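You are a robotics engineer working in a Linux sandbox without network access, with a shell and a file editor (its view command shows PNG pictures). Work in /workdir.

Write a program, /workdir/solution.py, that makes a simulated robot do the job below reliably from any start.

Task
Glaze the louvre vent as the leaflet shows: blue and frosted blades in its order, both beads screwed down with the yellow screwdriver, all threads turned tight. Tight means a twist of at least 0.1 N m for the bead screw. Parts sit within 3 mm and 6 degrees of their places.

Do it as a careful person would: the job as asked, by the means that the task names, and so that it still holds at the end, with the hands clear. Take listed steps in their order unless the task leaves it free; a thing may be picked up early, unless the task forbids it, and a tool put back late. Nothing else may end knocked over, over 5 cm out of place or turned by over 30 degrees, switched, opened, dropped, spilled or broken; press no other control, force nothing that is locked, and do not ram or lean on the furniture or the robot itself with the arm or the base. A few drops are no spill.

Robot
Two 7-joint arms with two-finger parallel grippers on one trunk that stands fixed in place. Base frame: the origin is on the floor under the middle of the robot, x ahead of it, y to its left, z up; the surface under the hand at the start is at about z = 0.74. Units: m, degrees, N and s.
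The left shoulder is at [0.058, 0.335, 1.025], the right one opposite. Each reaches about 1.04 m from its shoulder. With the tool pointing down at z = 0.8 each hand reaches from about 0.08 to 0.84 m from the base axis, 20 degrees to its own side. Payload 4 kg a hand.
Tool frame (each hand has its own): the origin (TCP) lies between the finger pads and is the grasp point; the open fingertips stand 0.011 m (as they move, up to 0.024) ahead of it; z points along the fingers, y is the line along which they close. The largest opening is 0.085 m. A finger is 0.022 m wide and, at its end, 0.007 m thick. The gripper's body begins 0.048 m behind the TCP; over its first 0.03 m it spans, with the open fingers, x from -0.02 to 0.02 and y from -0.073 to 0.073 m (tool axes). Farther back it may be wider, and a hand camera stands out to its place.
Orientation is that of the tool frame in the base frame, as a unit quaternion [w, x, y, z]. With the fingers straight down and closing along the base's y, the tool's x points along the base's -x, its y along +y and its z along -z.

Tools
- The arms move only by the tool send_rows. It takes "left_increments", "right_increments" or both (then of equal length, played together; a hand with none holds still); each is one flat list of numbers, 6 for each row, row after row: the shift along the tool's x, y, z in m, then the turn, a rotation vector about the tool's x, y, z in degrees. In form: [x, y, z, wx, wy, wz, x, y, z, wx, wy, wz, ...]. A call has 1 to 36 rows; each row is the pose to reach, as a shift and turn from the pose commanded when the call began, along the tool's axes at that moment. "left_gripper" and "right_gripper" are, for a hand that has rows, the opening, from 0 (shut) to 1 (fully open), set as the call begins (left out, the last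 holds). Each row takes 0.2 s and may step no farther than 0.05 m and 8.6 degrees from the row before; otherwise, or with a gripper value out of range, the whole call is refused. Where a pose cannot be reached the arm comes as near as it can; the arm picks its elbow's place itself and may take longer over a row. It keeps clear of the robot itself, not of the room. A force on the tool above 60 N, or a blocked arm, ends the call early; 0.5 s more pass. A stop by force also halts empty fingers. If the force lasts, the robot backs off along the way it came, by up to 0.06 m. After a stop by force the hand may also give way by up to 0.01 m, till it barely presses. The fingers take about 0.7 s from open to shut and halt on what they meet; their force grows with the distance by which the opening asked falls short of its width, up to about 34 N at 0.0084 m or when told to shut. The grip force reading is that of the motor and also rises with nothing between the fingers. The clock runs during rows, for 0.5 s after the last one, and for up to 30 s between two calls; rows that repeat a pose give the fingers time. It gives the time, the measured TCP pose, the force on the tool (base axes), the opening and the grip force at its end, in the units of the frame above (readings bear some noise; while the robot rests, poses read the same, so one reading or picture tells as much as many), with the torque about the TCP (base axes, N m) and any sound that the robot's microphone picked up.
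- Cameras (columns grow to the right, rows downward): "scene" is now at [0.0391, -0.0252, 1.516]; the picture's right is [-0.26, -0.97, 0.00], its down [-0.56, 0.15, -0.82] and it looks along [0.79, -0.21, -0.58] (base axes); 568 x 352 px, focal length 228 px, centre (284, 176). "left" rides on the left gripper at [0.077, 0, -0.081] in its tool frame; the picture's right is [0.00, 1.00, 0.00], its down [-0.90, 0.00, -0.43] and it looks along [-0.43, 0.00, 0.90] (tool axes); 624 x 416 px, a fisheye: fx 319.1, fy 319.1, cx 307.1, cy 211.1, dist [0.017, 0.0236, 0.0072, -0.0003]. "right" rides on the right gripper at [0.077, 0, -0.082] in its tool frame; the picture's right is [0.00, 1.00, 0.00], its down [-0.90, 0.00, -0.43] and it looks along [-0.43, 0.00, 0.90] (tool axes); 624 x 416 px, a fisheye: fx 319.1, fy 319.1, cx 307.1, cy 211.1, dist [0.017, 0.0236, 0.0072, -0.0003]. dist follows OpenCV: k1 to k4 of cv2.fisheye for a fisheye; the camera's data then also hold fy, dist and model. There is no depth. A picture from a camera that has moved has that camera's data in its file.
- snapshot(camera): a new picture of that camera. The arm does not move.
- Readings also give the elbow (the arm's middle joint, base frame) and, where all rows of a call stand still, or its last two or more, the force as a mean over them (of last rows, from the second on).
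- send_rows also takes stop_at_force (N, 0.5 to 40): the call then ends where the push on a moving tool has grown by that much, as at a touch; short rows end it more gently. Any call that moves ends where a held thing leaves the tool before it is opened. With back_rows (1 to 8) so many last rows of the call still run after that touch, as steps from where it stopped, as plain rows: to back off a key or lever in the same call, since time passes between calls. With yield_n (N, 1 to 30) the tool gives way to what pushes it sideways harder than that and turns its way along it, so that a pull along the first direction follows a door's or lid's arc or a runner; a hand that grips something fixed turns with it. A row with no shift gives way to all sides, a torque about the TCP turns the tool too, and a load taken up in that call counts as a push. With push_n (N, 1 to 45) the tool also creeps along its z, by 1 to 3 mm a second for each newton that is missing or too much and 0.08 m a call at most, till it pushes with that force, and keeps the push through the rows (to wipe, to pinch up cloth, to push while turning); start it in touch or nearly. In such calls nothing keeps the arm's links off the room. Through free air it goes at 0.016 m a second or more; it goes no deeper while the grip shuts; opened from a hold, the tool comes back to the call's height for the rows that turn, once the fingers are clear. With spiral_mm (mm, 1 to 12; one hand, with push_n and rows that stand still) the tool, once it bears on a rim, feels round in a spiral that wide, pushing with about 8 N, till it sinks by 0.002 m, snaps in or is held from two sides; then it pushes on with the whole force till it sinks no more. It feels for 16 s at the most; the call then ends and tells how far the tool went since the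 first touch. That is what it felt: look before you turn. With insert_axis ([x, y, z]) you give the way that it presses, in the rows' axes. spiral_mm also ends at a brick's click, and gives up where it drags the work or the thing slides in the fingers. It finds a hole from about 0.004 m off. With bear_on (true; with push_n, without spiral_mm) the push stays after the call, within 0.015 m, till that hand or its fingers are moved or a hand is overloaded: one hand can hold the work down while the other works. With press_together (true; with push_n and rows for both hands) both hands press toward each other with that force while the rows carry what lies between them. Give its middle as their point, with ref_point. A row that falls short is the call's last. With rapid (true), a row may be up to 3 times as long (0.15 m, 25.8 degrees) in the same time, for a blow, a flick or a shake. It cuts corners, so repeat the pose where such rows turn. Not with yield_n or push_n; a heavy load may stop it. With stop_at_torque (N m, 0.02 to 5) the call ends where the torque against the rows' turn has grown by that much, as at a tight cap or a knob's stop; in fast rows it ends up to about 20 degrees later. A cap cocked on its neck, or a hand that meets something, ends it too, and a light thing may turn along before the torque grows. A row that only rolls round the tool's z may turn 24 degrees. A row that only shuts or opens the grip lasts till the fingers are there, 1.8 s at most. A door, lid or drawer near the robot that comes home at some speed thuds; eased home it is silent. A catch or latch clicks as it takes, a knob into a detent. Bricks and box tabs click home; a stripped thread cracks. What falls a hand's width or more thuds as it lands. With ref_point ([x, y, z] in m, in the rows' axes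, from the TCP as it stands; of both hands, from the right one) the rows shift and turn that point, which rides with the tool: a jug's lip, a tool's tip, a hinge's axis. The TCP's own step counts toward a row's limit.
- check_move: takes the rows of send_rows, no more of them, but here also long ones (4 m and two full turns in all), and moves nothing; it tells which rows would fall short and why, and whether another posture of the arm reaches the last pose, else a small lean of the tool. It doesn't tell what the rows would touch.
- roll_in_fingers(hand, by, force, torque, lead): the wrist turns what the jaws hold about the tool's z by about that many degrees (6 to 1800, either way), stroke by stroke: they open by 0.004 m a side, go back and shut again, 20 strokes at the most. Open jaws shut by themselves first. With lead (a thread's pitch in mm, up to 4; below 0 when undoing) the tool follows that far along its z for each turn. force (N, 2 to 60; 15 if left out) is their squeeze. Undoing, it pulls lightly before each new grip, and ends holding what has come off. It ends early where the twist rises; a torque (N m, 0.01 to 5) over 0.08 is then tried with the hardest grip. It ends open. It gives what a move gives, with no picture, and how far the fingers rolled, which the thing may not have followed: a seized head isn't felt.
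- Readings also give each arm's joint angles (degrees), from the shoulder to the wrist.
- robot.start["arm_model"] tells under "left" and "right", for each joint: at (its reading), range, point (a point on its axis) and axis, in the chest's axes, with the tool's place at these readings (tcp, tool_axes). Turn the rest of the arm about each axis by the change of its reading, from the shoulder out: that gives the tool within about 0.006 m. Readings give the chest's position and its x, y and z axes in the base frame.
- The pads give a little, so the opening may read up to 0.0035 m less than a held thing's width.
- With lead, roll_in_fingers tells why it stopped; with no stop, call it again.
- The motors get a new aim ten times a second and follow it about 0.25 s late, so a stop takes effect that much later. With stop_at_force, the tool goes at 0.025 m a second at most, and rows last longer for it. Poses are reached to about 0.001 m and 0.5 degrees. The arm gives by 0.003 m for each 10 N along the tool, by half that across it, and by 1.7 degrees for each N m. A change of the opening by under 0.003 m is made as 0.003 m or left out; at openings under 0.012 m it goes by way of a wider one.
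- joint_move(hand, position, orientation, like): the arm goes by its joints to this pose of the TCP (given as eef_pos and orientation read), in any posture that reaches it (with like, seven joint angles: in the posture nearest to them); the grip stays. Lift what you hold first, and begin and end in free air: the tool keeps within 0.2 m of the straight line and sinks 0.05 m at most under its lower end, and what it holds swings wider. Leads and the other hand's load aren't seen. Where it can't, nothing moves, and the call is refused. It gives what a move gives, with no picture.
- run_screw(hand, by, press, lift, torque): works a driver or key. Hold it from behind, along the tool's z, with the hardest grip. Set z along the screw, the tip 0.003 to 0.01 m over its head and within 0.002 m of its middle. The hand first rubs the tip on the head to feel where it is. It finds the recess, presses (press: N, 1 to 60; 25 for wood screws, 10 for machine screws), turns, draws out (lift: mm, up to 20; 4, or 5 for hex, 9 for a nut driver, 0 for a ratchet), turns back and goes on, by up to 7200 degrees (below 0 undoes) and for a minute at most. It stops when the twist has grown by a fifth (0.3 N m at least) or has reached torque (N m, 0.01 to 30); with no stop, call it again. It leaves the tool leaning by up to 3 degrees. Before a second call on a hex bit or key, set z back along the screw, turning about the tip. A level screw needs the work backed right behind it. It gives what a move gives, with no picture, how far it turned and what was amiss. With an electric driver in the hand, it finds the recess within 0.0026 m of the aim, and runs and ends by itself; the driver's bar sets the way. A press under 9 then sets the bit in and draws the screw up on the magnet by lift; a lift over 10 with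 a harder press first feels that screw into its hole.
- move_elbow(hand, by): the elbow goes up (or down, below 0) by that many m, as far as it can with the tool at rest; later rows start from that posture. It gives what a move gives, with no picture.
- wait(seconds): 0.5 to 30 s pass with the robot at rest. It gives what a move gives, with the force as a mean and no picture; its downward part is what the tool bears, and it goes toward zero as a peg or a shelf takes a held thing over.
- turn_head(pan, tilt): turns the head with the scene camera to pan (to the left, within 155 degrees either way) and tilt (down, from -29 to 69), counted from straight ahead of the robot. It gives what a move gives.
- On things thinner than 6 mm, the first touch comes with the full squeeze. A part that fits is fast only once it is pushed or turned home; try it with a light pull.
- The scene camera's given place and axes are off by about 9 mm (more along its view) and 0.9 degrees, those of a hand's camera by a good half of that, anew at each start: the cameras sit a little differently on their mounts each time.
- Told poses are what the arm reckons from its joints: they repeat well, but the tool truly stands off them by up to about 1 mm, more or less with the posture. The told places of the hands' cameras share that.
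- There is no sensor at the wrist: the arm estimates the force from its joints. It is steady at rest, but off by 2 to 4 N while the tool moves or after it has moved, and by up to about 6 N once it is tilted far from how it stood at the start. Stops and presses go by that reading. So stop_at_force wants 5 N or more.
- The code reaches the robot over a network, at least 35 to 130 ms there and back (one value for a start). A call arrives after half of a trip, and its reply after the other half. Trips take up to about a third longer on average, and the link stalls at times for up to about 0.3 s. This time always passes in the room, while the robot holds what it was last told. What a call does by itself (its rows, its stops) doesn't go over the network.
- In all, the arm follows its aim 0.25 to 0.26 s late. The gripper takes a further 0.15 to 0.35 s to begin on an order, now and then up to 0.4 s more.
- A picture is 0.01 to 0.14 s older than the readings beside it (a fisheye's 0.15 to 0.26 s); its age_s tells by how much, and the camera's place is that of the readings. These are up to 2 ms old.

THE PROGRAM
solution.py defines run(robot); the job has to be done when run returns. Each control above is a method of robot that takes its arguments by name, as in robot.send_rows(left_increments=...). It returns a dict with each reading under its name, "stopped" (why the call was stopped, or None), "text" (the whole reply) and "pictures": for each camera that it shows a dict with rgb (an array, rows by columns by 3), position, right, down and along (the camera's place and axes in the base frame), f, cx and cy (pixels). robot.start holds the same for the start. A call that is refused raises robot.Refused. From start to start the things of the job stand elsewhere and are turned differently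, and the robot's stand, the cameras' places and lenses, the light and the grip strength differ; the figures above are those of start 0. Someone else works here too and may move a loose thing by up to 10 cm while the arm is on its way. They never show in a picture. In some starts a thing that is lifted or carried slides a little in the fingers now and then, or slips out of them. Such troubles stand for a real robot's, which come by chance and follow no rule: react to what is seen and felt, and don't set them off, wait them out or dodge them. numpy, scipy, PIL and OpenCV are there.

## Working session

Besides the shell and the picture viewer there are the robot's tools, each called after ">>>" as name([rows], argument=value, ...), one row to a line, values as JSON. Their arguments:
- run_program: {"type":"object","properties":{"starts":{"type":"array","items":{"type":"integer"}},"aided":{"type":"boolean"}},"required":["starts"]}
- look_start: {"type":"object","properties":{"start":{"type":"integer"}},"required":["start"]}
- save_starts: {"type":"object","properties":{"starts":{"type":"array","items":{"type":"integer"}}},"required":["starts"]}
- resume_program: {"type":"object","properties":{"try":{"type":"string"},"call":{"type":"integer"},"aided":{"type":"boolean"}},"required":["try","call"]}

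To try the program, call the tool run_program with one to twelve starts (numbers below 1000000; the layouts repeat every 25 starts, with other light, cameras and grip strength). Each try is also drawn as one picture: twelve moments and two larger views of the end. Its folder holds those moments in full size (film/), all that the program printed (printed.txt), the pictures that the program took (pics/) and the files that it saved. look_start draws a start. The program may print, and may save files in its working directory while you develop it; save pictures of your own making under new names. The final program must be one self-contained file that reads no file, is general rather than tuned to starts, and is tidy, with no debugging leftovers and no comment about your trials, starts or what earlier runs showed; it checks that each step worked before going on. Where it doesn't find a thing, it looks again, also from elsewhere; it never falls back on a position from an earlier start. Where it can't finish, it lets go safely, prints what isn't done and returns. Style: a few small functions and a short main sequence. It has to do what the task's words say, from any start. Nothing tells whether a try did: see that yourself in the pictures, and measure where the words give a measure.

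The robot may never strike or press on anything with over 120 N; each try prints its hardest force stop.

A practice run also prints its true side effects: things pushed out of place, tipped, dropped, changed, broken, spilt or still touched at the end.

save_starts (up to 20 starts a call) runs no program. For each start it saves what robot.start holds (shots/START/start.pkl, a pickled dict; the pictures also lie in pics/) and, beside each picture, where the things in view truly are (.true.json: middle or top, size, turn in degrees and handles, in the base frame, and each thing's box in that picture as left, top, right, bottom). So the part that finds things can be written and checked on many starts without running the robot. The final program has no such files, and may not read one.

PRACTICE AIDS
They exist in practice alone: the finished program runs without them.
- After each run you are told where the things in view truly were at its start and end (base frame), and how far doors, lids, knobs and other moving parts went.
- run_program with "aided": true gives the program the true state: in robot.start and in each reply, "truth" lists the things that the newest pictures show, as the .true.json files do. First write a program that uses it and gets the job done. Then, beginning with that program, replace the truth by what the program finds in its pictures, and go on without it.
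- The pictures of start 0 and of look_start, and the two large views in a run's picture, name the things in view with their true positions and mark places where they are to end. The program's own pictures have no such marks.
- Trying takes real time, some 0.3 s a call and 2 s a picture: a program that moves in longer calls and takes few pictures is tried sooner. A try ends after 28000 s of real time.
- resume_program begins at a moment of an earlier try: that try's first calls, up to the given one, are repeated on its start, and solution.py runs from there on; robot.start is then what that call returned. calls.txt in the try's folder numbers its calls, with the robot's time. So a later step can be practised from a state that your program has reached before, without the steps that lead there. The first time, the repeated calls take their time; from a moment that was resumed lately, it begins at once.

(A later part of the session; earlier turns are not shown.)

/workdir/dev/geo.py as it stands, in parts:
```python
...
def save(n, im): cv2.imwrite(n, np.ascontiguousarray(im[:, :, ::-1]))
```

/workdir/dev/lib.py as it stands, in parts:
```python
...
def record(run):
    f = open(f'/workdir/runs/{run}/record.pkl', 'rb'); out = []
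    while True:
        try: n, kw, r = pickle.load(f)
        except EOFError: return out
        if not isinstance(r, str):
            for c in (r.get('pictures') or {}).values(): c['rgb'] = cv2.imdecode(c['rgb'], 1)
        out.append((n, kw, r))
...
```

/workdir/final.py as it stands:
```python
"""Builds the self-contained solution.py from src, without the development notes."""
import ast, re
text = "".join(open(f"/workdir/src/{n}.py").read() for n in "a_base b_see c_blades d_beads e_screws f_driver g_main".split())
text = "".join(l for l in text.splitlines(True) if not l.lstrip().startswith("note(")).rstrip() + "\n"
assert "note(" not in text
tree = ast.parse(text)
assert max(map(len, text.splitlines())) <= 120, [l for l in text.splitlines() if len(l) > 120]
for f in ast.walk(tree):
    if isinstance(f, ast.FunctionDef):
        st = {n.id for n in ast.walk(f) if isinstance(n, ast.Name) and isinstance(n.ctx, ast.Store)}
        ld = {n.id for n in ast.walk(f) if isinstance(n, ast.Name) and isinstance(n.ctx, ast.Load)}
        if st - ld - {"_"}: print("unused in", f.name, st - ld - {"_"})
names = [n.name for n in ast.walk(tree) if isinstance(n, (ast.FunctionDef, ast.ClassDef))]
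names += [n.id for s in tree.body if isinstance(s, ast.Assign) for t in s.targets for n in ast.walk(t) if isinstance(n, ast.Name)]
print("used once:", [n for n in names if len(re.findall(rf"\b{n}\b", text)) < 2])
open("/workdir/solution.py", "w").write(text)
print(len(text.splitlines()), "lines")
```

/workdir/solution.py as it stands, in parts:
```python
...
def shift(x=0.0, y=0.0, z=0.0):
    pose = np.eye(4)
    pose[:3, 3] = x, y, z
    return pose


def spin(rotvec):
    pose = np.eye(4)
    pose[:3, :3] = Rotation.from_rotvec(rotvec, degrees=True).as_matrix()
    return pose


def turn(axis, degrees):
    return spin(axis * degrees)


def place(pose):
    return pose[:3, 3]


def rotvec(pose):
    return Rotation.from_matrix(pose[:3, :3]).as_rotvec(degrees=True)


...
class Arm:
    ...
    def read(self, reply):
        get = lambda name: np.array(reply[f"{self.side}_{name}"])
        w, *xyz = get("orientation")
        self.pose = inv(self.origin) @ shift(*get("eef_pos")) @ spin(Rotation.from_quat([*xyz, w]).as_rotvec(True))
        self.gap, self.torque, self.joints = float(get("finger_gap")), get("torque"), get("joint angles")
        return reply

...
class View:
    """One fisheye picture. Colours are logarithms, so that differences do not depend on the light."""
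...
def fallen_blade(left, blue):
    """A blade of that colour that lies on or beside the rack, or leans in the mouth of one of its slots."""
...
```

>>> resume_program(try="050_start239", call=147)

```text
start 239: the program ran to its end; ended at 467 s after 107 calls; force stops 0; side effects: none; picture: runs/052_start239/film.png
truly, at the start (base frame, m): blue blade middle [0.745, 0.196, 0.79], turned -90.0 degrees; frosted blade middle [0.745, 0.16, 0.79], turned -90.0 degrees; frosted blade middle [0.745, 0.268, 0.79], turned -90.0 degrees; blue blade middle [0.745, 0.232, 0.79], turned -90.0 degrees; frosted blade middle [0.745, 0.34, 0.79], turned -90.0 degrees; blue blade middle [0.745, 0.304, 0.79], turned -90.0 degrees; glazing bead middle [0.745, -0.265, 0.768], turned 0.0 degrees; glazing bead middle [0.745, -0.325, 0.768], turned 0.0 degrees; bead screw middle [0.698, -0.365, 0.764], turned -7.0 degrees; bead screw middle [0.608, -0.162, 0.764], turned 134.0 degrees
truly, at the end (base frame, m): blue blade middle [0.77, 0.05, 0.789], turned 90.0 degrees; frosted blade middle [0.771, -0.11, 0.789], turned 90.0 degrees; frosted blade middle [0.771, 0.01, 0.789], turned 90.0 degrees; blue blade middle [0.771, -0.07, 0.789], turned 90.0 degrees; frosted blade middle [0.771, -0.03, 0.789], turned 90.0 degrees; blue blade middle [0.77, -0.15, 0.789], turned 90.0 degrees; glazing bead middle [0.745, -0.265, 0.768], turned 0.0 degrees; glazing bead middle [0.745, -0.325, 0.768], turned 0.0 degrees; bead screw middle [0.698, -0.365, 0.764], turned -7.0 degrees; bead screw middle [0.608, -0.162, 0.764], turned 134.0 degrees; cross screwdriver middle [0.79, -0.41, 0.77], turned 0.0 degrees; louvre frame middle [0.77, -0.05, 0.79], turned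 -90.0 degrees; louvre job board middle [0.745, -0.05, 0.755], turned -90.0 degrees; louvre leaflet middle [1.072, -0.268, 0.873], turned -101.0 degrees
```

```bash
cd /workdir; cat runs/052_start239/printed.txt; grep -v "rack" runs/052_start239/notes.txt | cut -c1-200; tail -n 30 /tmp/ln/*.txt
```

```text
[0|0] wall 18:30:46
[269|6] frame 0.9983 [ 0.0443 -0.0527  0.0048] 0.0
[278|11] EXTRA [('right hand out of reach, approached as far as the arm can', 'row 1')]
[282|14] EXTRA [('right hand out of reach, approached as far as the arm can', 'row 1')]
[286|17] EXTRA [('right hand out of reach, approached as far as the arm can', 'row 1')]
[289|20] EXTRA [('right hand out of reach, approached as far as the arm can', 'row 1')]
[295|23] EXTRA [('right hand out of reach, approached as far as the arm can', 'row 1')]
[295|23] calibrate right 29 0.1057 [-2.5522 -3.8514  6.103   0.0465 -0.095   0.0626  5.4358  2.9142  0.0387] [ 0.7697 -0.0498  0.819 ] 0.0387
[308|25] leaflet [True, False, False, True, False, True]
[329|30] EXTRA [('left hand out of reach, approached as far as the arm can', 'row 1')]
[333|33] EXTRA [('left hand out of reach, approached as far as the arm can', 'row 1')]
[337|36] EXTRA [('left hand out of reach, approached as far as the arm can', 'row 1')]
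[340|39] EXTRA [('left hand out of reach, approached as far as the arm can', 'row 1')]
[346|42] EXTRA [('left hand out of reach, approached as far as the arm can', 'row 1')]
[346|42] calibrate left 29 0.1628 [-0.5521  2.1533  4.4659  0.2288  0.1069  0.2194  6.9134  3.865   0.07  ] [ 0.7712 -0.0489  0.819 ] 0.07
[362|48] edge 0.8381 [-0.0251  0.3544  0.006 ] -0.056 0.7802 [ 19.8  47.9  35.3  71.8 -34.9  49.4  20.7]
[365|52] edge 0.84 [-0.0251  0.3544  0.006 ] 0.0 0.8381 [ 20.2  48.1  35.8  71.8 -35.1  49.6  20. ]
[369|56] edge 0.8283 [-0.025   0.3542  0.006 ] -0.056 0.7581 [ 20.   48.   35.5  71.8 -34.7  49.5  19.5]
[373|60] fallen 0.4726 [-0.0053  0.1919 -0.021 ] [-16.9965   0.9352  -0.4915] -0.7267 -0.307
[373|60] fallen 0.6487 [-0.0053  0.1947 -0.0225] [-58.   0.   0.] -0.3282 -0.3072
[373|60] fallen 0.3586 [-0.0285  0.2702 -0.0315] [-133.998     0.8244    0.4151] -0.9007 -0.8455
[373|60] fallen 0.3466 [-0.0078  0.3052 -0.0231] [-124.9735    2.1616    2.5118] -0.9023 -0.8444
[373|60] fallen 0.3338 [-0.0094  0.3393 -0.021 ] [-120.0239   -0.7796   -1.479 ] -0.8754 -0.6567
[373|60] fallen 0.1922 [ 0.002   0.3421 -0.0182] [-68.9977  -0.673   -0.9643] -0.8439 -0.574
[373|60] fallen 0.1781 [-0.0329  0.3691 -0.008 ] [-60.9984  -0.5323  -0.9037] -0.8697 -0.593
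[412|74] EXTRA [('left hand out of reach, approached as far as the arm can', 'row 1')]
[412|75] blade 1.179 0.1779 [-0.0005 -0.0011 -0.0014] 0.5316 [ 0.0006  0.0012 -0.0008] -0.3905 [5.5792 5.536  5.3635]
[417|77] short 0.0001 [ 0.31 -0.01  0.34] [-20.7  70.3 -50.   70.   11.8  28.1  -9. ]
[421|80] seated 1.0563 [0.     0.0001 0.    ]
[426|84] edge 0.8212 [-0.0251  0.3544  0.006 ] -0.056 0.737 [ 20.2  48.   35.9  72.1 -35.3  49.2  20.3]
[446|97] EXTRA [('left hand out of reach, approached as far as the arm can', 'row 1')]
[446|98] blade 0.9814 0.1611 [-0.0024  0.0006 -0.003 ] -0.1618 [ 0.0001 -0.0009 -0.0006] -0.1065 [3.9687 4.4978 4.756 ]
[452|100] STOP stopped in row 17 (right hand): the force on the tool changed by as much as was asked; the commanded pose now 
[452|100] short 0.0003 [0.39 0.01 0.47] [-24.1  70.6 -50.5  68.   10.5  32.9  -5.1]
[455|103] seated 0.9307 [0.     0.0001 0.    ]
[466|107] end wall 18:35:56 cpu 36.4793
==> /tmp/ln/040_start172.txt <==
OLD [290|159] fallen 0.9264 [-0.0245  0.238  -0.0432] [-2.      0.0228  0.6529] [5.4099 5.451  5.4423]
   NEW False [-0.0245  0.2379 -0.0453] [-1.     -0.0057  0.6533] -0.02
   NEW True None

==> /tmp/ln/042_start141.txt <==
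OLD [135|55] fallen 0.4165 [-0.0474  0.2824 -0.071 ] [-1.      0.0038 -0.4404] -0.8449 -0.1514
   NEW False None
   NEW True None
OLD [145|59] fallen 0.4014 [-0.0259  0.367  -0.0246] [-11.   0.   0.] -0.8172 -0.3121
   NEW False None
   NEW True None
OLD [154|63] fallen 0.5498 [-0.1091  0.2321 -0.0743] [-8.8548 25.0093 71.7215] 0.578 0.7439
   NEW False None
   NEW True None
OLD [171|71] fallen 0.3657 [-0.0605  0.2833 -0.0584] [-16.9909   0.9298  -0.45  ] -0.8367 -0.1201
   NEW False None
   NEW True None
OLD [181|75] fallen 0.4007 [-0.0234  0.3669 -0.0244] [-12.   0.   0.] -0.8209 -0.3123
   NEW False None
   NEW True None
OLD [191|79] fallen 0.4921 [-0.1089  0.2362 -0.0644] [ 2.1929 -0.9855 80.2398] 0.4864 0.7429
   NEW False None
   NEW True None
OLD [208|87] fallen 0.4306 [-0.0474  0.2819 -0.071 ] [ 0.0008  1.     -0.0937] -0.8345 -0.1395
   NEW False None
   NEW True None
OLD [218|91] fallen 0.3956 [-0.0255  0.3672 -0.0253] [-11.   0.   0.] -0.8194 -0.3094
   NEW False None
   NEW True None
OLD [228|95] fallen 0.4936 [-0.1092  0.2368 -0.0633] [ 2.1967 -0.9757 80.1289] 0.4859 0.7412
   NEW False None
   NEW True None

==> /tmp/ln/043_start146.txt <==
OLD [134|55] fallen 0.5457 [-0.0361  0.2814 -0.0719] [-2.  0.  0.] -0.6892 0.27
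   NEW False None
   NEW True None
OLD [143|59] fallen 0.8712 [-0.0385  0.4891 -0.0763] [ 0.9882  0.1878 21.5226] 0.7708 0.8131
   NEW False None
   NEW True [-0.0336  0.208  -0.0645] [-26.       0.0119  -0.0025] -0.44
OLD [166|72] fallen 0.5443 [-0.0361  0.2819 -0.071 ] [-2.  0.  0.] -0.6869 0.2747
   NEW False None
   NEW True None
OLD [174|76] fallen 0.8398 [-0.0418  0.5092 -0.0763] [ 0.9933  0.1416 16.2286] 0.7693 0.811
   NEW False None
   NEW True [-0.034   0.2067 -0.0661] [-26.   0.   0.] -0.44

==> /tmp/ln/044_start134.txt <==
OLD [131|55] fallen 0.444 [-0.0275  0.3233 -0.0657] [28.  0.  0.] -0.6546 -0.1642
   NEW False None
   NEW True None
OLD [142|59] fallen 0.7195 [-0.0227  0.4246 -0.0574] [-29.9932  -1.1481  -0.3765] -0.0598 -0.0569
   NEW False None
   NEW True [-0.0314  0.2059 -0.0601] [-24.   0.   0.] -0.41
OLD [170|72] fallen 0.5215 [-0.04    0.1994 -0.0496] [ 3.9999 -0.0698  0.9978] -0.6687 -0.3134
   NEW False None
   NEW True None
OLD [181|76] fallen 0.8321 [ 0.0271  0.4718 -0.072 ] [-3.9994 -0.0671  0.9421] -0.0517 -0.0278
   NEW False None
   NEW True None
OLD [211|89] fallen 0.5183 [-0.04    0.1994 -0.0496] [ 3.9999 -0.0698  0.9978] -0.6671 -0.3153
   NEW False None
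   NEW True None
OLD [220|93] fallen 0.8171 [ 0.0271  0.4718 -0.072 ] [-4.9994 -0.0753  0.9415] -0.0511 -0.0275
   NEW False None
   NEW True None

==> /tmp/ln/044_start147.txt <==
OLD [136|55] fallen 0.4941 [-0.026   0.3245 -0.0678] [30.  0.  0.] -0.6667 -0.2033
   NEW False None
   NEW True None
OLD [146|59] fallen 0.7447 [-0.0196  0.4283 -0.0553] [-33.   0.   0.] -0.0854 -0.0806
   NEW False None
   NEW True [-0.031   0.2095 -0.0654] [-27.   0.   0.] -0.45
OLD [175|72] fallen 0.4847 [-0.0421  0.1841 -0.0597] [15.      0.0454 -0.3447] -0.641 -0.3627
   NEW False None
   NEW True None
OLD [185|76] fallen 0.8948 [-0.0122  0.4459 -0.0656] [-13.9996   0.1395   0.9927] -0.0752 -0.0696
   NEW False None
   NEW True [-0.032   0.2085 -0.0666] [-25.9993  -0.9828   0.2269] -0.44
OLD [214|89] fallen 0.4891 [-0.0431  0.1847 -0.0524] [ 5.9968 -1.0172  0.294 ] -0.6654 -0.4046
   NEW False None
   NEW True None
OLD [223|93] fallen 0.8973 [-0.0108  0.446  -0.0657] [-13.9991  -0.2227  -1.5845] -0.0751 -0.0691
   NEW False None
   NEW True [-0.0314  0.2094 -0.0663] [-26.9993  -0.9635   0.2318] -0.45
```

View /workdir/runs/052_start239/film.png

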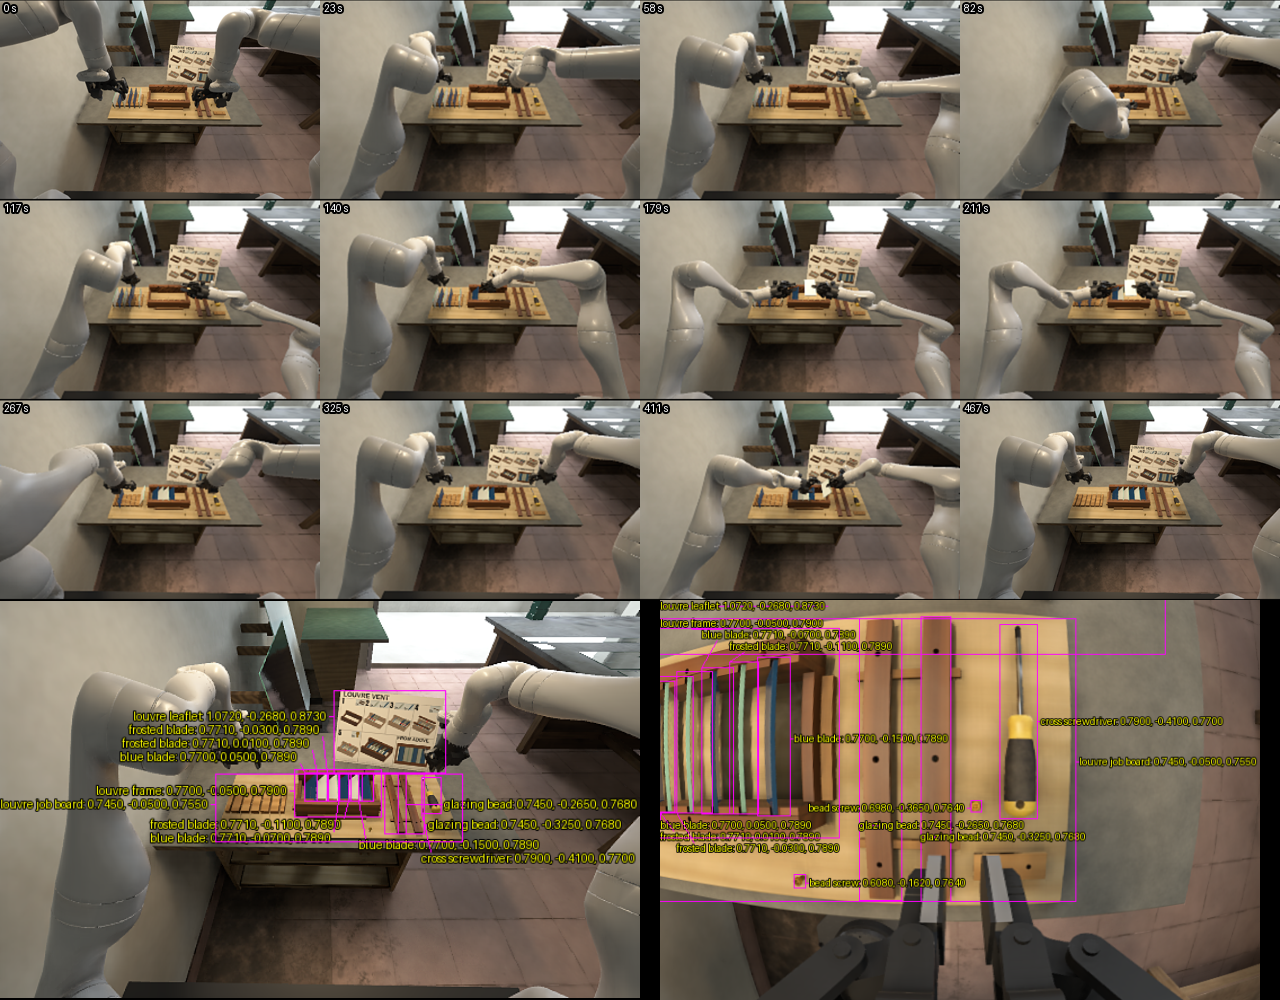

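```bash
cd /workdir; cat > dev/ln3.py <<'E'
exec(open('/workdir/dev/lib.py').read())
import re
note = lambda *a: None
for run_, n, blue in eval(sys.argv[1]):
    rec = record(run_); notes = open(f'/workdir/runs/{run_}/notes.txt').read().splitlines()
    cal = [l for l in notes if 'calibrate left' in l][-1]
    g = re.findall(r'\[([^\]]*)\]', cal); v = np.array(g[1].split(), float); o = np.array(g[2].split(), float); br = float(cal.split()[-1])
    origin = shift(*o) @ turn(Z, br); mount = shift(*v[:3] / 1000) @ spin(v[3:6])
    snaps = [k for k in range(n + 1) if rec[k][0] == 'snapshot'][-4:]
    class M:
        def look_twice(s, spot, d):
            if not snaps: raise Done
            return [View(rec[snaps.pop(0)][2]['pictures']['left'], origin, mount) for k in (0, 1)]
    print(run_, 'OLD', [l[:100] for l in notes if f'|{n}] fallen' in l])
    try: b = fallen_blade(M(), blue); print('   NEW', blue, place(b), rotvec(b), round(b[2, 1], 2), flush=True)
    except Done: print('   NEW', blue, None, flush=True)
E
export OMP_NUM_THREADS=1; python dev/ln3.py "[('044_start134',59,False),('044_start147',76,False)]" > /tmp/ln/a.txt 2>&1 & python dev/ln3.py "[('043_start146',59,True),('044_start134',76,False)]" > /tmp/ln/b.txt 2>&1; wait; cat /tmp/ln/a.txt /tmp/ln/b.txt; python final.py; diff dev/final_050.py solution.py
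```

```text
044_start134 OLD ['[142|59] fallen 0.7195 [-0.0227  0.4246 -0.0574] [-29.9932  -1.1481  -0.3765] -0.0598 -0.0569']
   NEW False [-0.0223  0.4244 -0.0567] [-33.   0.   0.] -0.54
044_start147 OLD ['[185|76] fallen 0.8948 [-0.0122  0.4459 -0.0656] [-13.9996   0.1395   0.9927] -0.0752 -0.0696']
   NEW False [-0.0122  0.4453 -0.068 ] [-13.9996   0.1395   0.9927] -0.24
043_start146 OLD ['[143|59] fallen 0.8712 [-0.0385  0.4891 -0.0763] [ 0.9882  0.1878 21.5226] 0.7708 0.8131']
   NEW True [-0.0385  0.4892 -0.0788] [ 0.9882  0.1878 21.5226] 0.02
044_start134 OLD ['[181|76] fallen 0.8321 [ 0.0271  0.4718 -0.072 ] [-3.9994 -0.0671  0.9421] -0.0517 -0.0278']
   NEW False [ 0.0271  0.4716 -0.0745] [-3.9994 -0.0671  0.9421] -0.07
used once: ['run']
1381 lines
568c568
< RACK = shift(-0.025, 0.3, 0.006)
---
> RACK, RACK_SLOTS = shift(-0.025, 0.3, 0.006), np.linspace(-0.09, 0.09, 6)
580c580
<     for y in np.linspace(-0.09, 0.09, 6):
---
>     for y in RACK_SLOTS:
600,601c600,601
< def fallen_blade(left, blue):
<     """A blade of that colour that lies on or beside the rack, with its whole face in view."""
---
> def match_blade(views, blue, guesses, spans):
>     """The best fit of a blade near the guesses. Its score is 0 unless the whole face shows that colour."""
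604a605,616
>     blade, _ = best(fit(views, guess, BLADE[::3], spans, contrast, 0.008, 0.003) for guess in guesses)
>     for axis, step in ((X, 3), (Y, 3), (X, 1), (Y, 1)):
>         blade, score = best(fit(views, blade @ turn(axis, k * step), BLADE, (0.003, 0.003, 0.005, 2), contrast,
>                                 0.0015, 0.0005) for k in range(-3, 4))
>     least, usual = np.percentile(blueness(views.colour(carry(blade, face))), (10, 50))
>     return blade, score * (least > -0.45 and (usual > 0.2) == blue and blade[1, 3] > 0.15)
> 
> 
> def fallen_blade(left, blue):
>     """A blade of that colour that lies on or beside the rack, or leans in the mouth of one of its slots."""
>     leaning = [([RACK @ shift(0, y, -0.057) @ turn(X, lean - 90) @ shift(y=-0.035) for lean in (-35, -20, 20, 35)],
>                 (0.04, 0.008, 0.008, 8)) for y in RACK_SLOTS]
608,615c620,623
<         blade, _ = best(fit(views, middle @ turn(X, roll), BLADE[::3], (0.08, 0.1, 0.016, 90), contrast, 0.008, 0.003)
<                         for roll in (0, -15, 15, -30, 30))
<         for axis, step in ((X, 3), (Y, 3), (X, 1), (Y, 1)):
<             blade, score = best(fit(views, blade @ turn(axis, k * step), BLADE, (0.003, 0.003, 0.005, 2), contrast,
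<                                     0.0015, 0.0005) for k in range(-3, 4))
<         least, usual = np.percentile(blueness(views.colour(carry(blade, face))), (10, 50))
<         if score > 0.6 and least > -0.3 and (usual > 0.2) == blue and blade[1, 3] > 0.15:
<             return blade @ shift(z=-GLASS / 2) @ turn(Z, 180 * (blade[0, 0] < 0))
---
>         lying = [middle @ turn(X, roll) for roll in (0, -15, 15, -30, 30)], (0.08, 0.1, 0.016, 90)
>         blade, score = best(match_blade(views, blue, *search) for search in (lying, *leaning))
>         if score > 0.56:
>             return blade @ shift(z=-GLASS / 2 * blade[2, 2]) @ turn(Z, 180 * (blade[0, 0] < 0))
633a642,664
> def pinch_blade(left, right, blade):
>     """Takes an upright blade by its top edge."""
>     if (left.shoulder + left.reach(blade @ PINCH))[1] > WRIST_LIMIT:
>         raise Trouble("the blade leans too far toward the wall")
>     left.go(blade @ shift(y=-0.02) @ PINCH)
>     left.glide(blade @ PINCH, step=0.01)
>     hand_over(left, right, turn(X, 180) @ PINCH, GLASS)
>     left.go(shift(y=0.07) @ left.aim)
> 
> 
> def span_blade(left, right, blade):
>     """Takes a lying blade by its two long edges."""
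>     grasps = [blade @ turn(X, roll) @ SPAN for roll in range(0, 45, 3)]
>     grasp = min(grasps, key=lambda grasp: max((left.shoulder + left.reach(grasp))[1], WRIST_LIMIT))
>     left.settle(left.standoff(grasp))
>     left.go(raised(grasp, 0.09), grasp @ shift(z=-0.03), grip=0.08)
>     left.glide(grasp @ shift(z=0.006), step=0.004, stop_at_force=7)
>     left.glide(left.aim @ shift(z=-0.002))
>     hand_over(left, right, inv(blade) @ grasp, 0.07)
>     left.go(shift(-0.06, 0, 0.02) @ left.aim)
>     left.park()
> 
> 
636,641c667
<     if blade is not None:
<         left.go(raised(blade @ PINCH, 0.02))
<         left.glide(blade @ PINCH, step=0.01)
<         hand_over(left, right, turn(X, 180) @ PINCH, GLASS)
<         left.go(shift(y=0.07) @ left.aim)
<     else:
---
>     if blade is None:
643,651c669,672
<         grasps = [blade @ turn(X, roll) @ SPAN for roll in range(0, 45, 3)]
<         grasp = min(grasps, key=lambda grasp: max((left.shoulder + left.reach(grasp))[1], WRIST_LIMIT))
<         left.settle(left.standoff(grasp))
<         left.go(raised(grasp, 0.09), grasp @ shift(z=-0.03), grip=0.08)
<         left.glide(grasp @ shift(z=0.006), step=0.004, stop_at_force=7)
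<         left.glide(left.aim @ shift(z=-0.002))
<         hand_over(left, right, inv(blade) @ grasp, 0.07)
<         left.go(shift(-0.06, 0, 0.02) @ left.aim)
<         left.park()
---
>         if blade[2, 1] > -0.7:
>             return span_blade(left, right, blade)
>         left.go(blade @ shift(y=-0.07) @ PINCH, grip=0.02)
>     pinch_blade(left, right, blade)
```

```bash
cd /workdir; cp solution.py dev/final_053.py; python -m py_compile solution.py; grep -c "note(\|open(" solution.py; ls runs | grep -E "start2(4[2-9]|5[0-3])$"
```

```text
4
```

>>> run_program(starts=[242,243,244,245,246,247,248,249,250,251,252,253])

```text
start 242: the program ran to its end; ended at 1038 s after 692 calls; force stops 0; side effects: none; picture: runs/053_start242/film.png
truly, at the start (base frame, m): blue blade middle [0.695, 0.296, 0.79], turned -90.0 degrees; frosted blade middle [0.695, 0.26, 0.79], turned -90.0 degrees; frosted blade middle [0.695, 0.368, 0.79], turned -90.0 degrees; blue blade middle [0.695, 0.332, 0.79], turned -90.0 degrees; frosted blade middle [0.695, 0.44, 0.79], turned -90.0 degrees; blue blade middle [0.695, 0.404, 0.79], turned -90.0 degrees; glazing bead middle [0.695, -0.165, 0.768], turned 0.0 degrees; glazing bead middle [0.695, -0.225, 0.768], turned 0.0 degrees; bead screw middle [0.551, -0.05, 0.764], turned 61.0 degrees; bead screw middle [0.539, -0.291, 0.764], turned -176.0 degrees; louvre frame middle [0.72, 0.05, 0.79], turned -90.0 degrees; louvre job board middle [0.695, 0.05, 0.755], turned -90.0 degrees
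truly, at the end (base frame, m): blue blade middle [0.721, 0.149, 0.789], turned 90.0 degrees; frosted blade middle [0.72, 0.109, 0.789], turned 90.0 degrees; frosted blade middle [0.721, 0.069, 0.789], turned 90.0 degrees; blue blade middle [0.721, 0.029, 0.789], turned 90.0 degrees; frosted blade middle [0.721, -0.011, 0.789], turned 90.0 degrees; blue blade middle [0.721, -0.051, 0.789], turned 90.0 degrees; glazing bead middle [0.803, 0.049, 0.824], turned 90.0 degrees; glazing bead middle [0.639, 0.05, 0.824], turned 90.0 degrees; bead screw middle [0.639, 0.05, 0.824], turned 20.0 degrees; bead screw middle [0.803, 0.049, 0.824], turned 135.0 degrees; cross screwdriver middle [0.742, -0.307, 0.77], turned 1.0 degrees; louvre frame middle [0.721, 0.049, 0.79], turned -90.0 degrees; louvre job board middle [0.695, 0.049, 0.755], turned -90.0 degrees
The far screw is down and stands against about 0.79 N m.
The near screw is down and stands against about 0.72 N m.

start 243: the program ran to its end; ended at 1131 s after 796 calls; force stops 0; side effects: none; picture: runs/053_start243/film.png
truly, at the start (base frame, m): blue blade middle [0.745, 0.246, 0.79], turned -90.0 degrees; frosted blade middle [0.745, 0.21, 0.79], turned -90.0 degrees; frosted blade middle [0.745, 0.318, 0.79], turned -90.0 degrees; blue blade middle [0.745, 0.282, 0.79], turned -90.0 degrees; frosted blade middle [0.745, 0.39, 0.79], turned -90.0 degrees; blue blade middle [0.745, 0.354, 0.79], turned -90.0 degrees; glazing bead middle [0.745, -0.215, 0.768], turned 0.0 degrees; glazing bead middle [0.745, -0.275, 0.768], turned 0.0 degrees; bead screw middle [0.585, -0.38, 0.764], turned 52.0 degrees; bead screw middle [0.668, -0.413, 0.764], turned -101.0 degrees; louvre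 frame middle [0.77, 0.0, 0.79], turned -90.0 degrees; louvre job board middle [0.745, 0.0, 0.755], turned -90.0 degrees
truly, at the end (base frame, m): blue blade middle [0.771, 0.099, 0.789], turned 90.0 degrees; frosted blade middle [0.771, 0.059, 0.789], turned 90.0 degrees; frosted blade middle [0.771, 0.019, 0.789], turned 90.0 degrees; blue blade middle [0.771, -0.021, 0.789], turned 90.0 degrees; frosted blade middle [0.77, -0.061, 0.789], turned 90.0 degrees; blue blade middle [0.77, -0.101, 0.789], turned 90.0 degrees; glazing bead middle [0.853, -0.001, 0.824], turned 90.0 degrees; glazing bead middle [0.689, 0.0, 0.824], turned 90.0 degrees; bead screw middle [0.688, -0.001, 0.824], turned 13.0 degrees; bead screw middle [0.852, -0.001, 0.824], turned -139.0 degrees; cross screwdriver middle [0.797, -0.359, 0.77], turned -2.0 degrees; louvre frame middle [0.77, -0.001, 0.79], turned -90.0 degrees; louvre job board middle [0.745, 0.0, 0.755], turned -90.0 degrees
The far screw is down and stands against about 0.53 N m.
The near screw is down and stands against about 0.69 N m.

start 244: the program ran to its end; ended at 1005 s after 642 calls; force stops 0; side effects: none; picture: runs/053_start244/film.png
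truly, at the start (base frame, m): blue blade middle [0.695, 0.196, 0.79], turned -90.0 degrees; frosted blade middle [0.695, 0.16, 0.79], turned -90.0 degrees; frosted blade middle [0.695, 0.268, 0.79], turned -90.0 degrees; blue blade middle [0.695, 0.232, 0.79], turned -90.0 degrees; frosted blade middle [0.695, 0.34, 0.79], turned -90.0 degrees; blue blade middle [0.695, 0.304, 0.79], turned -90.0 degrees; glazing bead middle [0.695, -0.265, 0.768], turned 0.0 degrees; glazing bead middle [0.695, -0.325, 0.768], turned 0.0 degrees; bead screw middle [0.584, -0.222, 0.764], turned 11.0 degrees; bead screw middle [0.52, -0.282, 0.749], turned -154.0 degrees
truly, at the end (base frame, m): blue blade middle [0.721, 0.05, 0.789], turned 90.0 degrees; frosted blade middle [0.721, 0.01, 0.789], turned 90.0 degrees; frosted blade middle [0.721, -0.03, 0.789], turned 90.0 degrees; blue blade middle [0.721, -0.07, 0.789], turned 90.0 degrees; frosted blade middle [0.721, -0.11, 0.789], turned 90.0 degrees; blue blade middle [0.721, -0.15, 0.789], turned 90.0 degrees; glazing bead middle [0.803, -0.051, 0.824], turned 90.0 degrees; glazing bead middle [0.639, -0.051, 0.824], turned 90.0 degrees; bead screw middle [0.639, -0.05, 0.824], turned -21.0 degrees; bead screw middle [0.803, -0.05, 0.824], turned 156.0 degrees; cross screwdriver middle [0.746, -0.412, 0.77], turned 0.0 degrees; louvre frame middle [0.721, -0.05, 0.79], turned -90.0 degrees; louvre job board middle [0.695, -0.05, 0.755], turned -90.0 degrees
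far bead: stopped in row 5 (right hand): the held thing left the tool; the commanded pose is now the measured one
The far screw is down and stands against about 0.68 N m.
The near screw is down and stands against about 0.47 N m.

start 245: the program ran to its end; ended at 1135 s after 702 calls; force stops 0; side effects: none; picture: runs/053_start245/film.png
truly, at the start (base frame, m): blue blade middle [0.695, 0.146, 0.79], turned -90.0 degrees; frosted blade middle [0.695, 0.11, 0.79], turned -90.0 degrees; frosted blade middle [0.695, 0.218, 0.79], turned -90.0 degrees; blue blade middle [0.695, 0.182, 0.79], turned -90.0 degrees; frosted blade middle [0.695, 0.29, 0.79], turned -90.0 degrees; blue blade middle [0.695, 0.254, 0.79], turned -90.0 degrees; glazing bead middle [0.695, -0.315, 0.768], turned 0.0 degrees; glazing bead middle [0.695, -0.375, 0.768], turned 0.0 degrees; bead screw middle [0.545, -0.195, 0.764], turned -60.0 degrees; bead screw middle [0.577, -0.21, 0.764], turned 109.0 degrees; louvre frame middle [0.72, -0.1, 0.79], turned -90.0 degrees; louvre job board middle [0.695, -0.1, 0.755], turned -90.0 degrees
truly, at the end (base frame, m): blue blade middle [0.721, 0.0, 0.789], turned 90.0 degrees; frosted blade middle [0.721, -0.04, 0.789], turned 90.0 degrees; frosted blade middle [0.72, -0.08, 0.789], turned 90.0 degrees; blue blade middle [0.719, -0.12, 0.789], turned 90.0 degrees; frosted blade middle [0.719, -0.16, 0.789], turned 90.0 degrees; blue blade middle [0.719, -0.2, 0.789], turned 90.0 degrees; glazing bead middle [0.801, -0.101, 0.824], turned 90.0 degrees; glazing bead middle [0.637, -0.099, 0.824], turned 90.0 degrees; bead screw middle [0.638, -0.099, 0.824], turned -111.0 degrees; bead screw middle [0.802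, -0.1, 0.824], turned 63.0 degrees; cross screwdriver middle [0.74, -0.456, 0.77], turned 1.0 degrees; louvre frame middle [0.72, -0.1, 0.79], turned -90.0 degrees; louvre job board middle [0.695, -0.1, 0.755], turned -90.0 degrees; louvre leaflet middle [1.01, -0.327, 0.873], turned -85.0 degrees
tightening the far screw: stopped in row 4 (right hand): the held thing left the tool; the commanded pose is now the measured one
The far screw is down and stands against about 0.54 N m.
The near screw is down and stands against about 0.89 N m.

start 246: the program ran to its end; ended at 1347 s after 788 calls; force stops 0; side effects: none; picture: runs/053_start246/film.png
truly, at the start (base frame, m): blue blade middle [0.745, 0.196, 0.79], turned -90.0 degrees; frosted blade middle [0.745, 0.16, 0.79], turned -90.0 degrees; frosted blade middle [0.745, 0.268, 0.79], turned -90.0 degrees; blue blade middle [0.745, 0.232, 0.79], turned -90.0 degrees; frosted blade middle [0.745, 0.34, 0.79], turned -90.0 degrees; blue blade middle [0.745, 0.304, 0.79], turned -90.0 degrees; glazing bead middle [0.745, -0.265, 0.768], turned 0.0 degrees; glazing bead middle [0.745, -0.325, 0.768], turned 0.0 degrees; bead screw middle [0.601, -0.193, 0.764], turned -82.0 degrees; bead screw middle [0.567, -0.301, 0.744], turned -91.0 degrees
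truly, at the end (base frame, m): blue blade middle [0.77, 0.049, 0.789], turned 90.0 degrees; frosted blade middle [0.771, 0.009, 0.789], turned 90.0 degrees; frosted blade middle [0.771, -0.031, 0.789], turned 90.0 degrees; blue blade middle [0.771, -0.071, 0.789], turned 90.0 degrees; frosted blade middle [0.771, -0.111, 0.789], turned 90.0 degrees; blue blade middle [0.77, -0.151, 0.789], turned 90.0 degrees; glazing bead middle [0.853, -0.051, 0.824], turned 90.0 degrees; glazing bead middle [0.689, -0.051, 0.824], turned 90.0 degrees; bead screw middle [0.853, -0.051, 0.824], turned -117.0 degrees; bead screw middle [0.689, -0.05, 0.824], turned 39.0 degrees; cross screwdriver middle [0.794, -0.403, 0.77], turned 1.0 degrees; louvre frame middle [0.771, -0.051, 0.79], turned -90.0 degrees; louvre job board middle [0.745, -0.05, 0.755], turned -90.0 degrees; louvre leaflet middle [1.07, -0.351, 0.873], turned -86.0 degrees
blade 4: stopped in row 5 (left hand): the held thing left the tool; the commanded pose is now the measured one
tightening the far screw: stopped in row 4 (right hand): the held thing left the tool; the commanded pose is now the measured one
The far screw is down and stands against about 0.59 N m.
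tightening the near screw: the handle has crept too far through the jaws
tightening the near screw: stopped in row 12 (right hand): the held thing left the tool; the commanded pose is now the measured one
The near screw is down and stands against about 0.58 N m.

start 247: the program ran to its end; ended at 1101 s after 683 calls; force stops 0; side effects: none; picture: runs/053_start247/film.png
truly, at the start (base frame, m): blue blade middle [0.695, 0.296, 0.79], turned -90.0 degrees; frosted blade middle [0.695, 0.26, 0.79], turned -90.0 degrees; frosted blade middle [0.695, 0.368, 0.79], turned -90.0 degrees; blue blade middle [0.695, 0.332, 0.79], turned -90.0 degrees; frosted blade middle [0.695, 0.44, 0.79], turned -90.0 degrees; blue blade middle [0.695, 0.404, 0.79], turned -90.0 degrees; glazing bead middle [0.695, -0.165, 0.768], turned 0.0 degrees; glazing bead middle [0.695, -0.225, 0.768], turned 0.0 degrees; bead screw middle [0.534, 0.019, 0.764], turned -156.0 degrees; bead screw middle [0.529, -0.382, 0.744], turned 168.0 degrees
truly, at the end (base frame, m): blue blade middle [0.721, 0.149, 0.789], turned 90.0 degrees; frosted blade middle [0.721, 0.109, 0.789], turned 90.0 degrees; frosted blade middle [0.72, 0.069, 0.789], turned 90.0 degrees; blue blade middle [0.719, 0.029, 0.789], turned 90.0 degrees; frosted blade middle [0.719, -0.011, 0.789], turned 90.0 degrees; blue blade middle [0.719, -0.051, 0.789], turned 90.0 degrees; glazing bead middle [0.802, 0.049, 0.824], turned 90.0 degrees; glazing bead middle [0.639, 0.05, 0.824], turned 90.0 degrees; bead screw middle [0.802, 0.049, 0.824], turned 134.0 degrees; bead screw middle [0.638, 0.05, 0.824], turned -70.0 degrees; cross screwdriver middle [0.743, -0.309, 0.77], turned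 0.0 degrees; louvre frame middle [0.72, 0.05, 0.79], turned -90.0 degrees; louvre job board middle [0.695, 0.05, 0.755], turned -90.0 degrees; louvre leaflet middle [1.026, -0.266, 0.873], turned -90.0 degrees
The far screw is down and stands against about 0.71 N m.
The near screw is down and stands against about 0.80 N m.

start 248: the program ran to its end; ended at 1179 s after 753 calls; force stops 0; side effects: none; picture: runs/053_start248/film.png
truly, at the start (base frame, m): blue blade middle [0.695, 0.246, 0.79], turned -90.0 degrees; frosted blade middle [0.695, 0.21, 0.79], turned -90.0 degrees; frosted blade middle [0.695, 0.318, 0.79], turned -90.0 degrees; blue blade middle [0.695, 0.282, 0.79], turned -90.0 degrees; frosted blade middle [0.695, 0.39, 0.79], turned -90.0 degrees; blue blade middle [0.695, 0.354, 0.79], turned -90.0 degrees; glazing bead middle [0.695, -0.215, 0.768], turned 0.0 degrees; glazing bead middle [0.695, -0.275, 0.768], turned 0.0 degrees; bead screw middle [0.562, -0.08, 0.764], turned -112.0 degrees; bead screw middle [0.546, -0.348, 0.764], turned -12.0 degrees; louvre frame middle [0.72, 0.0, 0.79], turned -90.0 degrees
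truly, at the end (base frame, m): blue blade middle [0.721, 0.1, 0.789], turned 90.0 degrees; frosted blade middle [0.721, 0.06, 0.789], turned 90.0 degrees; frosted blade middle [0.721, 0.02, 0.789], turned 90.0 degrees; blue blade middle [0.719, -0.02, 0.789], turned 90.0 degrees; frosted blade middle [0.72, -0.06, 0.789], turned 90.0 degrees; blue blade middle [0.719, -0.1, 0.789], turned 90.0 degrees; glazing bead middle [0.802, 0.0, 0.824], turned 90.0 degrees; glazing bead middle [0.638, 0.001, 0.824], turned 90.0 degrees; bead screw middle [0.638, 0.0, 0.824], turned -162.0 degrees; bead screw middle [0.802, 0.0, 0.824], turned -80.0 degrees; cross screwdriver middle [0.744, -0.354, 0.77], turned 1.0 degrees; louvre frame middle [0.72, 0.0, 0.79], turned -90.0 degrees; louvre job board middle [0.695, 0.0, 0.755], turned -90.0 degrees; louvre leaflet middle [1.028, -0.23, 0.873], turned -77.0 degrees
blade 4: stopped in row 5 (left hand): the held thing left the tool; the commanded pose is now the measured one
The far screw is down and stands against about 0.53 N m.
The near screw is down and stands against about 0.74 N m.

start 249: the program ran to its end; ended at 1104 s after 670 calls; force stops 0; side effects: none; picture: runs/053_start249/film.png
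truly, at the start (base frame, m): blue blade middle [0.745, 0.196, 0.79], turned -90.0 degrees; frosted blade middle [0.745, 0.16, 0.79], turned -90.0 degrees; frosted blade middle [0.745, 0.268, 0.79], turned -90.0 degrees; blue blade middle [0.745, 0.232, 0.79], turned -90.0 degrees; frosted blade middle [0.745, 0.34, 0.79], turned -90.0 degrees; blue blade middle [0.745, 0.304, 0.79], turned -90.0 degrees; glazing bead middle [0.745, -0.265, 0.768], turned 0.0 degrees; glazing bead middle [0.745, -0.325, 0.768], turned 0.0 degrees; bead screw middle [0.689, -0.448, 0.764], turned -176.0 degrees
truly, at the end (base frame, m): blue blade middle [0.77, 0.049, 0.789], turned 90.0 degrees; frosted blade middle [0.771, 0.009, 0.789], turned 90.0 degrees; frosted blade middle [0.771, -0.031, 0.789], turned 90.0 degrees; blue blade middle [0.77, -0.071, 0.789], turned 90.0 degrees; frosted blade middle [0.77, -0.111, 0.789], turned 90.0 degrees; blue blade middle [0.769, -0.151, 0.789], turned 90.0 degrees; glazing bead middle [0.852, -0.051, 0.824], turned 90.0 degrees; glazing bead middle [0.688, -0.05, 0.824], turned 90.0 degrees; bead screw middle [0.852, -0.051, 0.824], turned 36.0 degrees; bead screw middle [0.688, -0.051, 0.824], turned 68.0 degrees; cross screwdriver middle [0.793, -0.405, 0.77], turned 1.0 degrees; louvre frame middle [0.77, -0.051, 0.79], turned -90.0 degrees; louvre job board middle [0.745, -0.05, 0.755], turned -90.0 degrees; louvre leaflet middle [1.097, -0.227, 0.873], turned -98.0 degrees
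The far screw is down and stands against about 0.85 N m.
The near screw is down and stands against about 0.68 N m.

start 250: the program ran to its end; ended at 984 s after 631 calls; force stops 0; side effects: none; picture: runs/053_start250/film.png
truly, at the start (base frame, m): blue blade middle [0.695, 0.196, 0.79], turned -90.0 degrees; frosted blade middle [0.695, 0.16, 0.79], turned -90.0 degrees; frosted blade middle [0.695, 0.268, 0.79], turned -90.0 degrees; blue blade middle [0.695, 0.232, 0.79], turned -90.0 degrees; frosted blade middle [0.695, 0.34, 0.79], turned -90.0 degrees; blue blade middle [0.695, 0.304, 0.79], turned -90.0 degrees; glazing bead middle [0.695, -0.265, 0.768], turned 0.0 degrees; glazing bead middle [0.695, -0.325, 0.768], turned 0.0 degrees; bead screw middle [0.579, -0.15, 0.764], turned -162.0 degrees; bead screw middle [0.524, -0.329, 0.749], turned -6.0 degrees; louvre frame middle [0.72, -0.05, 0.79], turned -90.0 degrees; louvre job board middle [0.695, -0.05, 0.755], turned -90.0 degrees; cross screwdriver middle [0.74, -0.41, 0.77], turned 0.0 degrees
truly, at the end (base frame, m): blue blade middle [0.721, 0.049, 0.789], turned 90.0 degrees; frosted blade middle [0.721, 0.009, 0.789], turned 90.0 degrees; frosted blade middle [0.721, -0.031, 0.789], turned 90.0 degrees; blue blade middle [0.72, -0.071, 0.789], turned 90.0 degrees; frosted blade middle [0.72, -0.111, 0.789], turned 90.0 degrees; blue blade middle [0.721, -0.151, 0.789], turned 90.0 degrees; glazing bead middle [0.803, -0.052, 0.824], turned 90.0 degrees; glazing bead middle [0.639, -0.052, 0.824], turned 90.0 degrees; bead screw middle [0.639, -0.051, 0.824], turned 159.0 degrees; bead screw middle [0.803, -0.051, 0.824], turned -53.0 degrees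; cross screwdriver middle [0.745, -0.408, 0.77], turned 2.0 degrees; louvre frame middle [0.721, -0.051, 0.79], turned -90.0 degrees; louvre job board middle [0.695, -0.05, 0.755], turned -90.0 degrees
The far screw is down and stands against about 0.60 N m.
The near screw is down and stands against about 0.63 N m.

start 251: the program ran to its end; ended at 1408 s after 828 calls; force stops 0; side effects: none; picture: runs/053_start251/film.png
truly, at the start (base frame, m): blue blade middle [0.695, 0.296, 0.79], turned -90.0 degrees; frosted blade middle [0.695, 0.26, 0.79], turned -90.0 degrees; frosted blade middle [0.695, 0.368, 0.79], turned -90.0 degrees; blue blade middle [0.695, 0.332, 0.79], turned -90.0 degrees; frosted blade middle [0.695, 0.44, 0.79], turned -90.0 degrees; blue blade middle [0.695, 0.404, 0.79], turned -90.0 degrees; glazing bead middle [0.695, -0.165, 0.768], turned 0.0 degrees; glazing bead middle [0.695, -0.225, 0.768], turned 0.0 degrees; bead screw middle [0.517, -0.292, 0.744], turned -54.0 degrees; bead screw middle [0.564, -0.078, 0.764], turned 138.0 degrees; louvre frame middle [0.72, 0.05, 0.79], turned -90.0 degrees; louvre job board middle [0.695, 0.05, 0.755], turned -90.0 degrees; cross screwdriver middle [0.74, -0.31, 0.77], turned 0.0 degrees
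truly, at the end (base frame, m): blue blade middle [0.719, 0.149, 0.789], turned 90.0 degrees; frosted blade middle [0.72, 0.109, 0.789], turned 90.0 degrees; frosted blade middle [0.719, 0.069, 0.789], turned 90.0 degrees; blue blade middle [0.719, 0.029, 0.789], turned 90.0 degrees; frosted blade middle [0.719, -0.011, 0.789], turned 90.0 degrees; blue blade middle [0.72, -0.051, 0.789], turned 90.0 degrees; glazing bead middle [0.802, 0.049, 0.824], turned 90.0 degrees; glazing bead middle [0.637, 0.05, 0.824], turned 90.0 degrees; bead screw middle [0.638, 0.05, 0.824], turned 112.0 degrees; bead screw middle [0.802, 0.05, 0.824], turned 103.0 degrees; cross screwdriver middle [0.743, -0.306, 0.77], turned 0.0 degrees; louvre frame middle [0.72, 0.05, 0.79], turned -90.0 degrees; louvre job board middle [0.695, 0.05, 0.755], turned -90.0 degrees; louvre leaflet middle [1.036, -0.14, 0.873], turned -91.0 degrees
near bead: stopped in row 3 (right hand): the held thing left the tool; the commanded pose is now the measured one
The far screw is down and stands against about 0.54 N m.
tightening the near screw: the handle has crept too far through the jaws
The near screw is down and stands against about 0.76 N m.

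start 252: the program ran to its end; ended at 963 s after 628 calls; force stops 0; side effects: none; picture: runs/053_start252/film.png
truly, at the start (base frame, m): blue blade middle [0.695, 0.246, 0.79], turned -90.0 degrees; frosted blade middle [0.695, 0.21, 0.79], turned -90.0 degrees; frosted blade middle [0.695, 0.318, 0.79], turned -90.0 degrees; blue blade middle [0.695, 0.282, 0.79], turned -90.0 degrees; frosted blade middle [0.695, 0.39, 0.79], turned -90.0 degrees; blue blade middle [0.695, 0.354, 0.79], turned -90.0 degrees; glazing bead middle [0.695, -0.215, 0.768], turned 0.0 degrees; glazing bead middle [0.695, -0.275, 0.768], turned 0.0 degrees; bead screw middle [0.682, -0.417, 0.764], turned -44.0 degrees; bead screw middle [0.612, -0.398, 0.764], turned -1.0 degrees
truly, at the end (base frame, m): blue blade middle [0.721, 0.099, 0.789], turned 90.0 degrees; frosted blade middle [0.721, 0.059, 0.789], turned 90.0 degrees; frosted blade middle [0.72, 0.019, 0.789], turned 90.0 degrees; blue blade middle [0.721, -0.021, 0.789], turned 90.0 degrees; frosted blade middle [0.719, -0.061, 0.789], turned 90.0 degrees; blue blade middle [0.719, -0.101, 0.789], turned 90.0 degrees; glazing bead middle [0.802, -0.001, 0.824], turned 90.0 degrees; glazing bead middle [0.638, 0.0, 0.824], turned 90.0 degrees; bead screw middle [0.802, -0.001, 0.824], turned -80.0 degrees; bead screw middle [0.638, -0.001, 0.824], turned -45.0 degrees; cross screwdriver middle [0.745, -0.357, 0.77], turned 0.0 degrees; louvre frame middle [0.72, -0.001, 0.79], turned -90.0 degrees; louvre job board middle [0.695, 0.0, 0.755], turned -90.0 degrees
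The far screw is down and stands against about 0.54 N m.
The near screw is down and stands against about 0.44 N m.

start 253: the program ran to its end; ended at 1005 s after 625 calls; force stops 0; side effects: none; picture: runs/053_start253/film.png
truly, at the start (base frame, m): blue blade middle [0.745, 0.146, 0.79], turned -90.0 degrees; frosted blade middle [0.745, 0.11, 0.79], turned -90.0 degrees; frosted blade middle [0.745, 0.218, 0.79], turned -90.0 degrees; blue blade middle [0.745, 0.182, 0.79], turned -90.0 degrees; frosted blade middle [0.745, 0.29, 0.79], turned -90.0 degrees; blue blade middle [0.745, 0.254, 0.79], turned -90.0 degrees; glazing bead middle [0.745, -0.315, 0.768], turned 0.0 degrees; glazing bead middle [0.745, -0.375, 0.768], turned 0.0 degrees; bead screw middle [0.609, -0.245, 0.764], turned 4.0 degrees; bead screw middle [0.662, -0.484, 0.764], turned 60.0 degrees; louvre frame middle [0.77, -0.1, 0.79], turned -90.0 degrees; louvre job board middle [0.745, -0.1, 0.755], turned -90.0 degrees
truly, at the end (base frame, m): blue blade middle [0.771, 0.0, 0.789], turned 90.0 degrees; frosted blade middle [0.771, -0.04, 0.789], turned 90.0 degrees; frosted blade middle [0.771, -0.08, 0.789], turned 90.0 degrees; blue blade middle [0.771, -0.12, 0.789], turned 90.0 degrees; frosted blade middle [0.77, -0.16, 0.789], turned 90.0 degrees; blue blade middle [0.771, -0.2, 0.789], turned 90.0 degrees; glazing bead middle [0.853, -0.101, 0.824], turned 90.0 degrees; glazing bead middle [0.688, -0.101, 0.824], turned 90.0 degrees; bead screw middle [0.853, -0.1, 0.824], turned -57.0 degrees; bead screw middle [0.689, -0.1, 0.824], turned 35.0 degrees; cross screwdriver middle [0.796, -0.462, 0.77], turned 0.0 degrees; louvre frame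 middle [0.771, -0.1, 0.79], turned -90.0 degrees; louvre job board middle [0.745, -0.1, 0.755], turned -90.0 degrees; louvre leaflet middle [1.076, -0.393, 0.873], turned -102.0 degrees
The far screw is down and stands against about 0.76 N m.
The near screw is down and stands against about 0.58 N m.
```

```bash
cd /workdir; grep -n "note(\|open(" solution.py; grep -n "^import\|^from\|pickle\|truth\|/workdir" solution.py; cmp solution.py dev/final_053.py && cmp solution.py runs/053_start253/solution.py && echo same; ls runs/053_start242/film; python - <<'E'
from PIL import Image, ImageDraw
import glob
o=Image.new('RGB',(4*480,3*400))
for i,d in enumerate(sorted(glob.glob('/workdir/runs/053_start*'))):
    fs=sorted(glob.glob(d+'/film/*.png'))
    last=[f for f in fs if f.split('/')[-1][:2].isdigit()] or fs
    im=Image.open(last[-1]).convert('RGB'); w,h=im.size
    im=im.crop((int(w*.28),int(h*.14),int(w*.78),int(h*.14)+int(w*.5*400/480))).resize((480,400),Image.LANCZOS)
    ImageDraw.Draw(im).text((5,5),d[-3:]+' '+last[-1].split('/')[-1],fill=(255,255,0))
    o.paste(im,((i%4)*480,(i//4)*400))
o.save('/tmp/ends.png')
E
```

```text
960:def move_into_open(right, screw, boxes):
980:        move_into_open(right, screw, boxes)
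1151:def driver_into_open(right, driver):
1175:            driver_into_open(right, driver)
6:import itertools
8:import cv2
9:import numpy as np
10:from numpy.linalg import inv, norm
11:from scipy.optimize import least_squares
12:from scipy.spatial.transform import Rotation
same
00_0s.png
01_42s.png
02_83s.png
03_135s.png
04_191s.png
05_264s.png
06_329s.png
07_456s.png
08_625s.png
09_814s.png
10_903s.png
11_1038s.png
```

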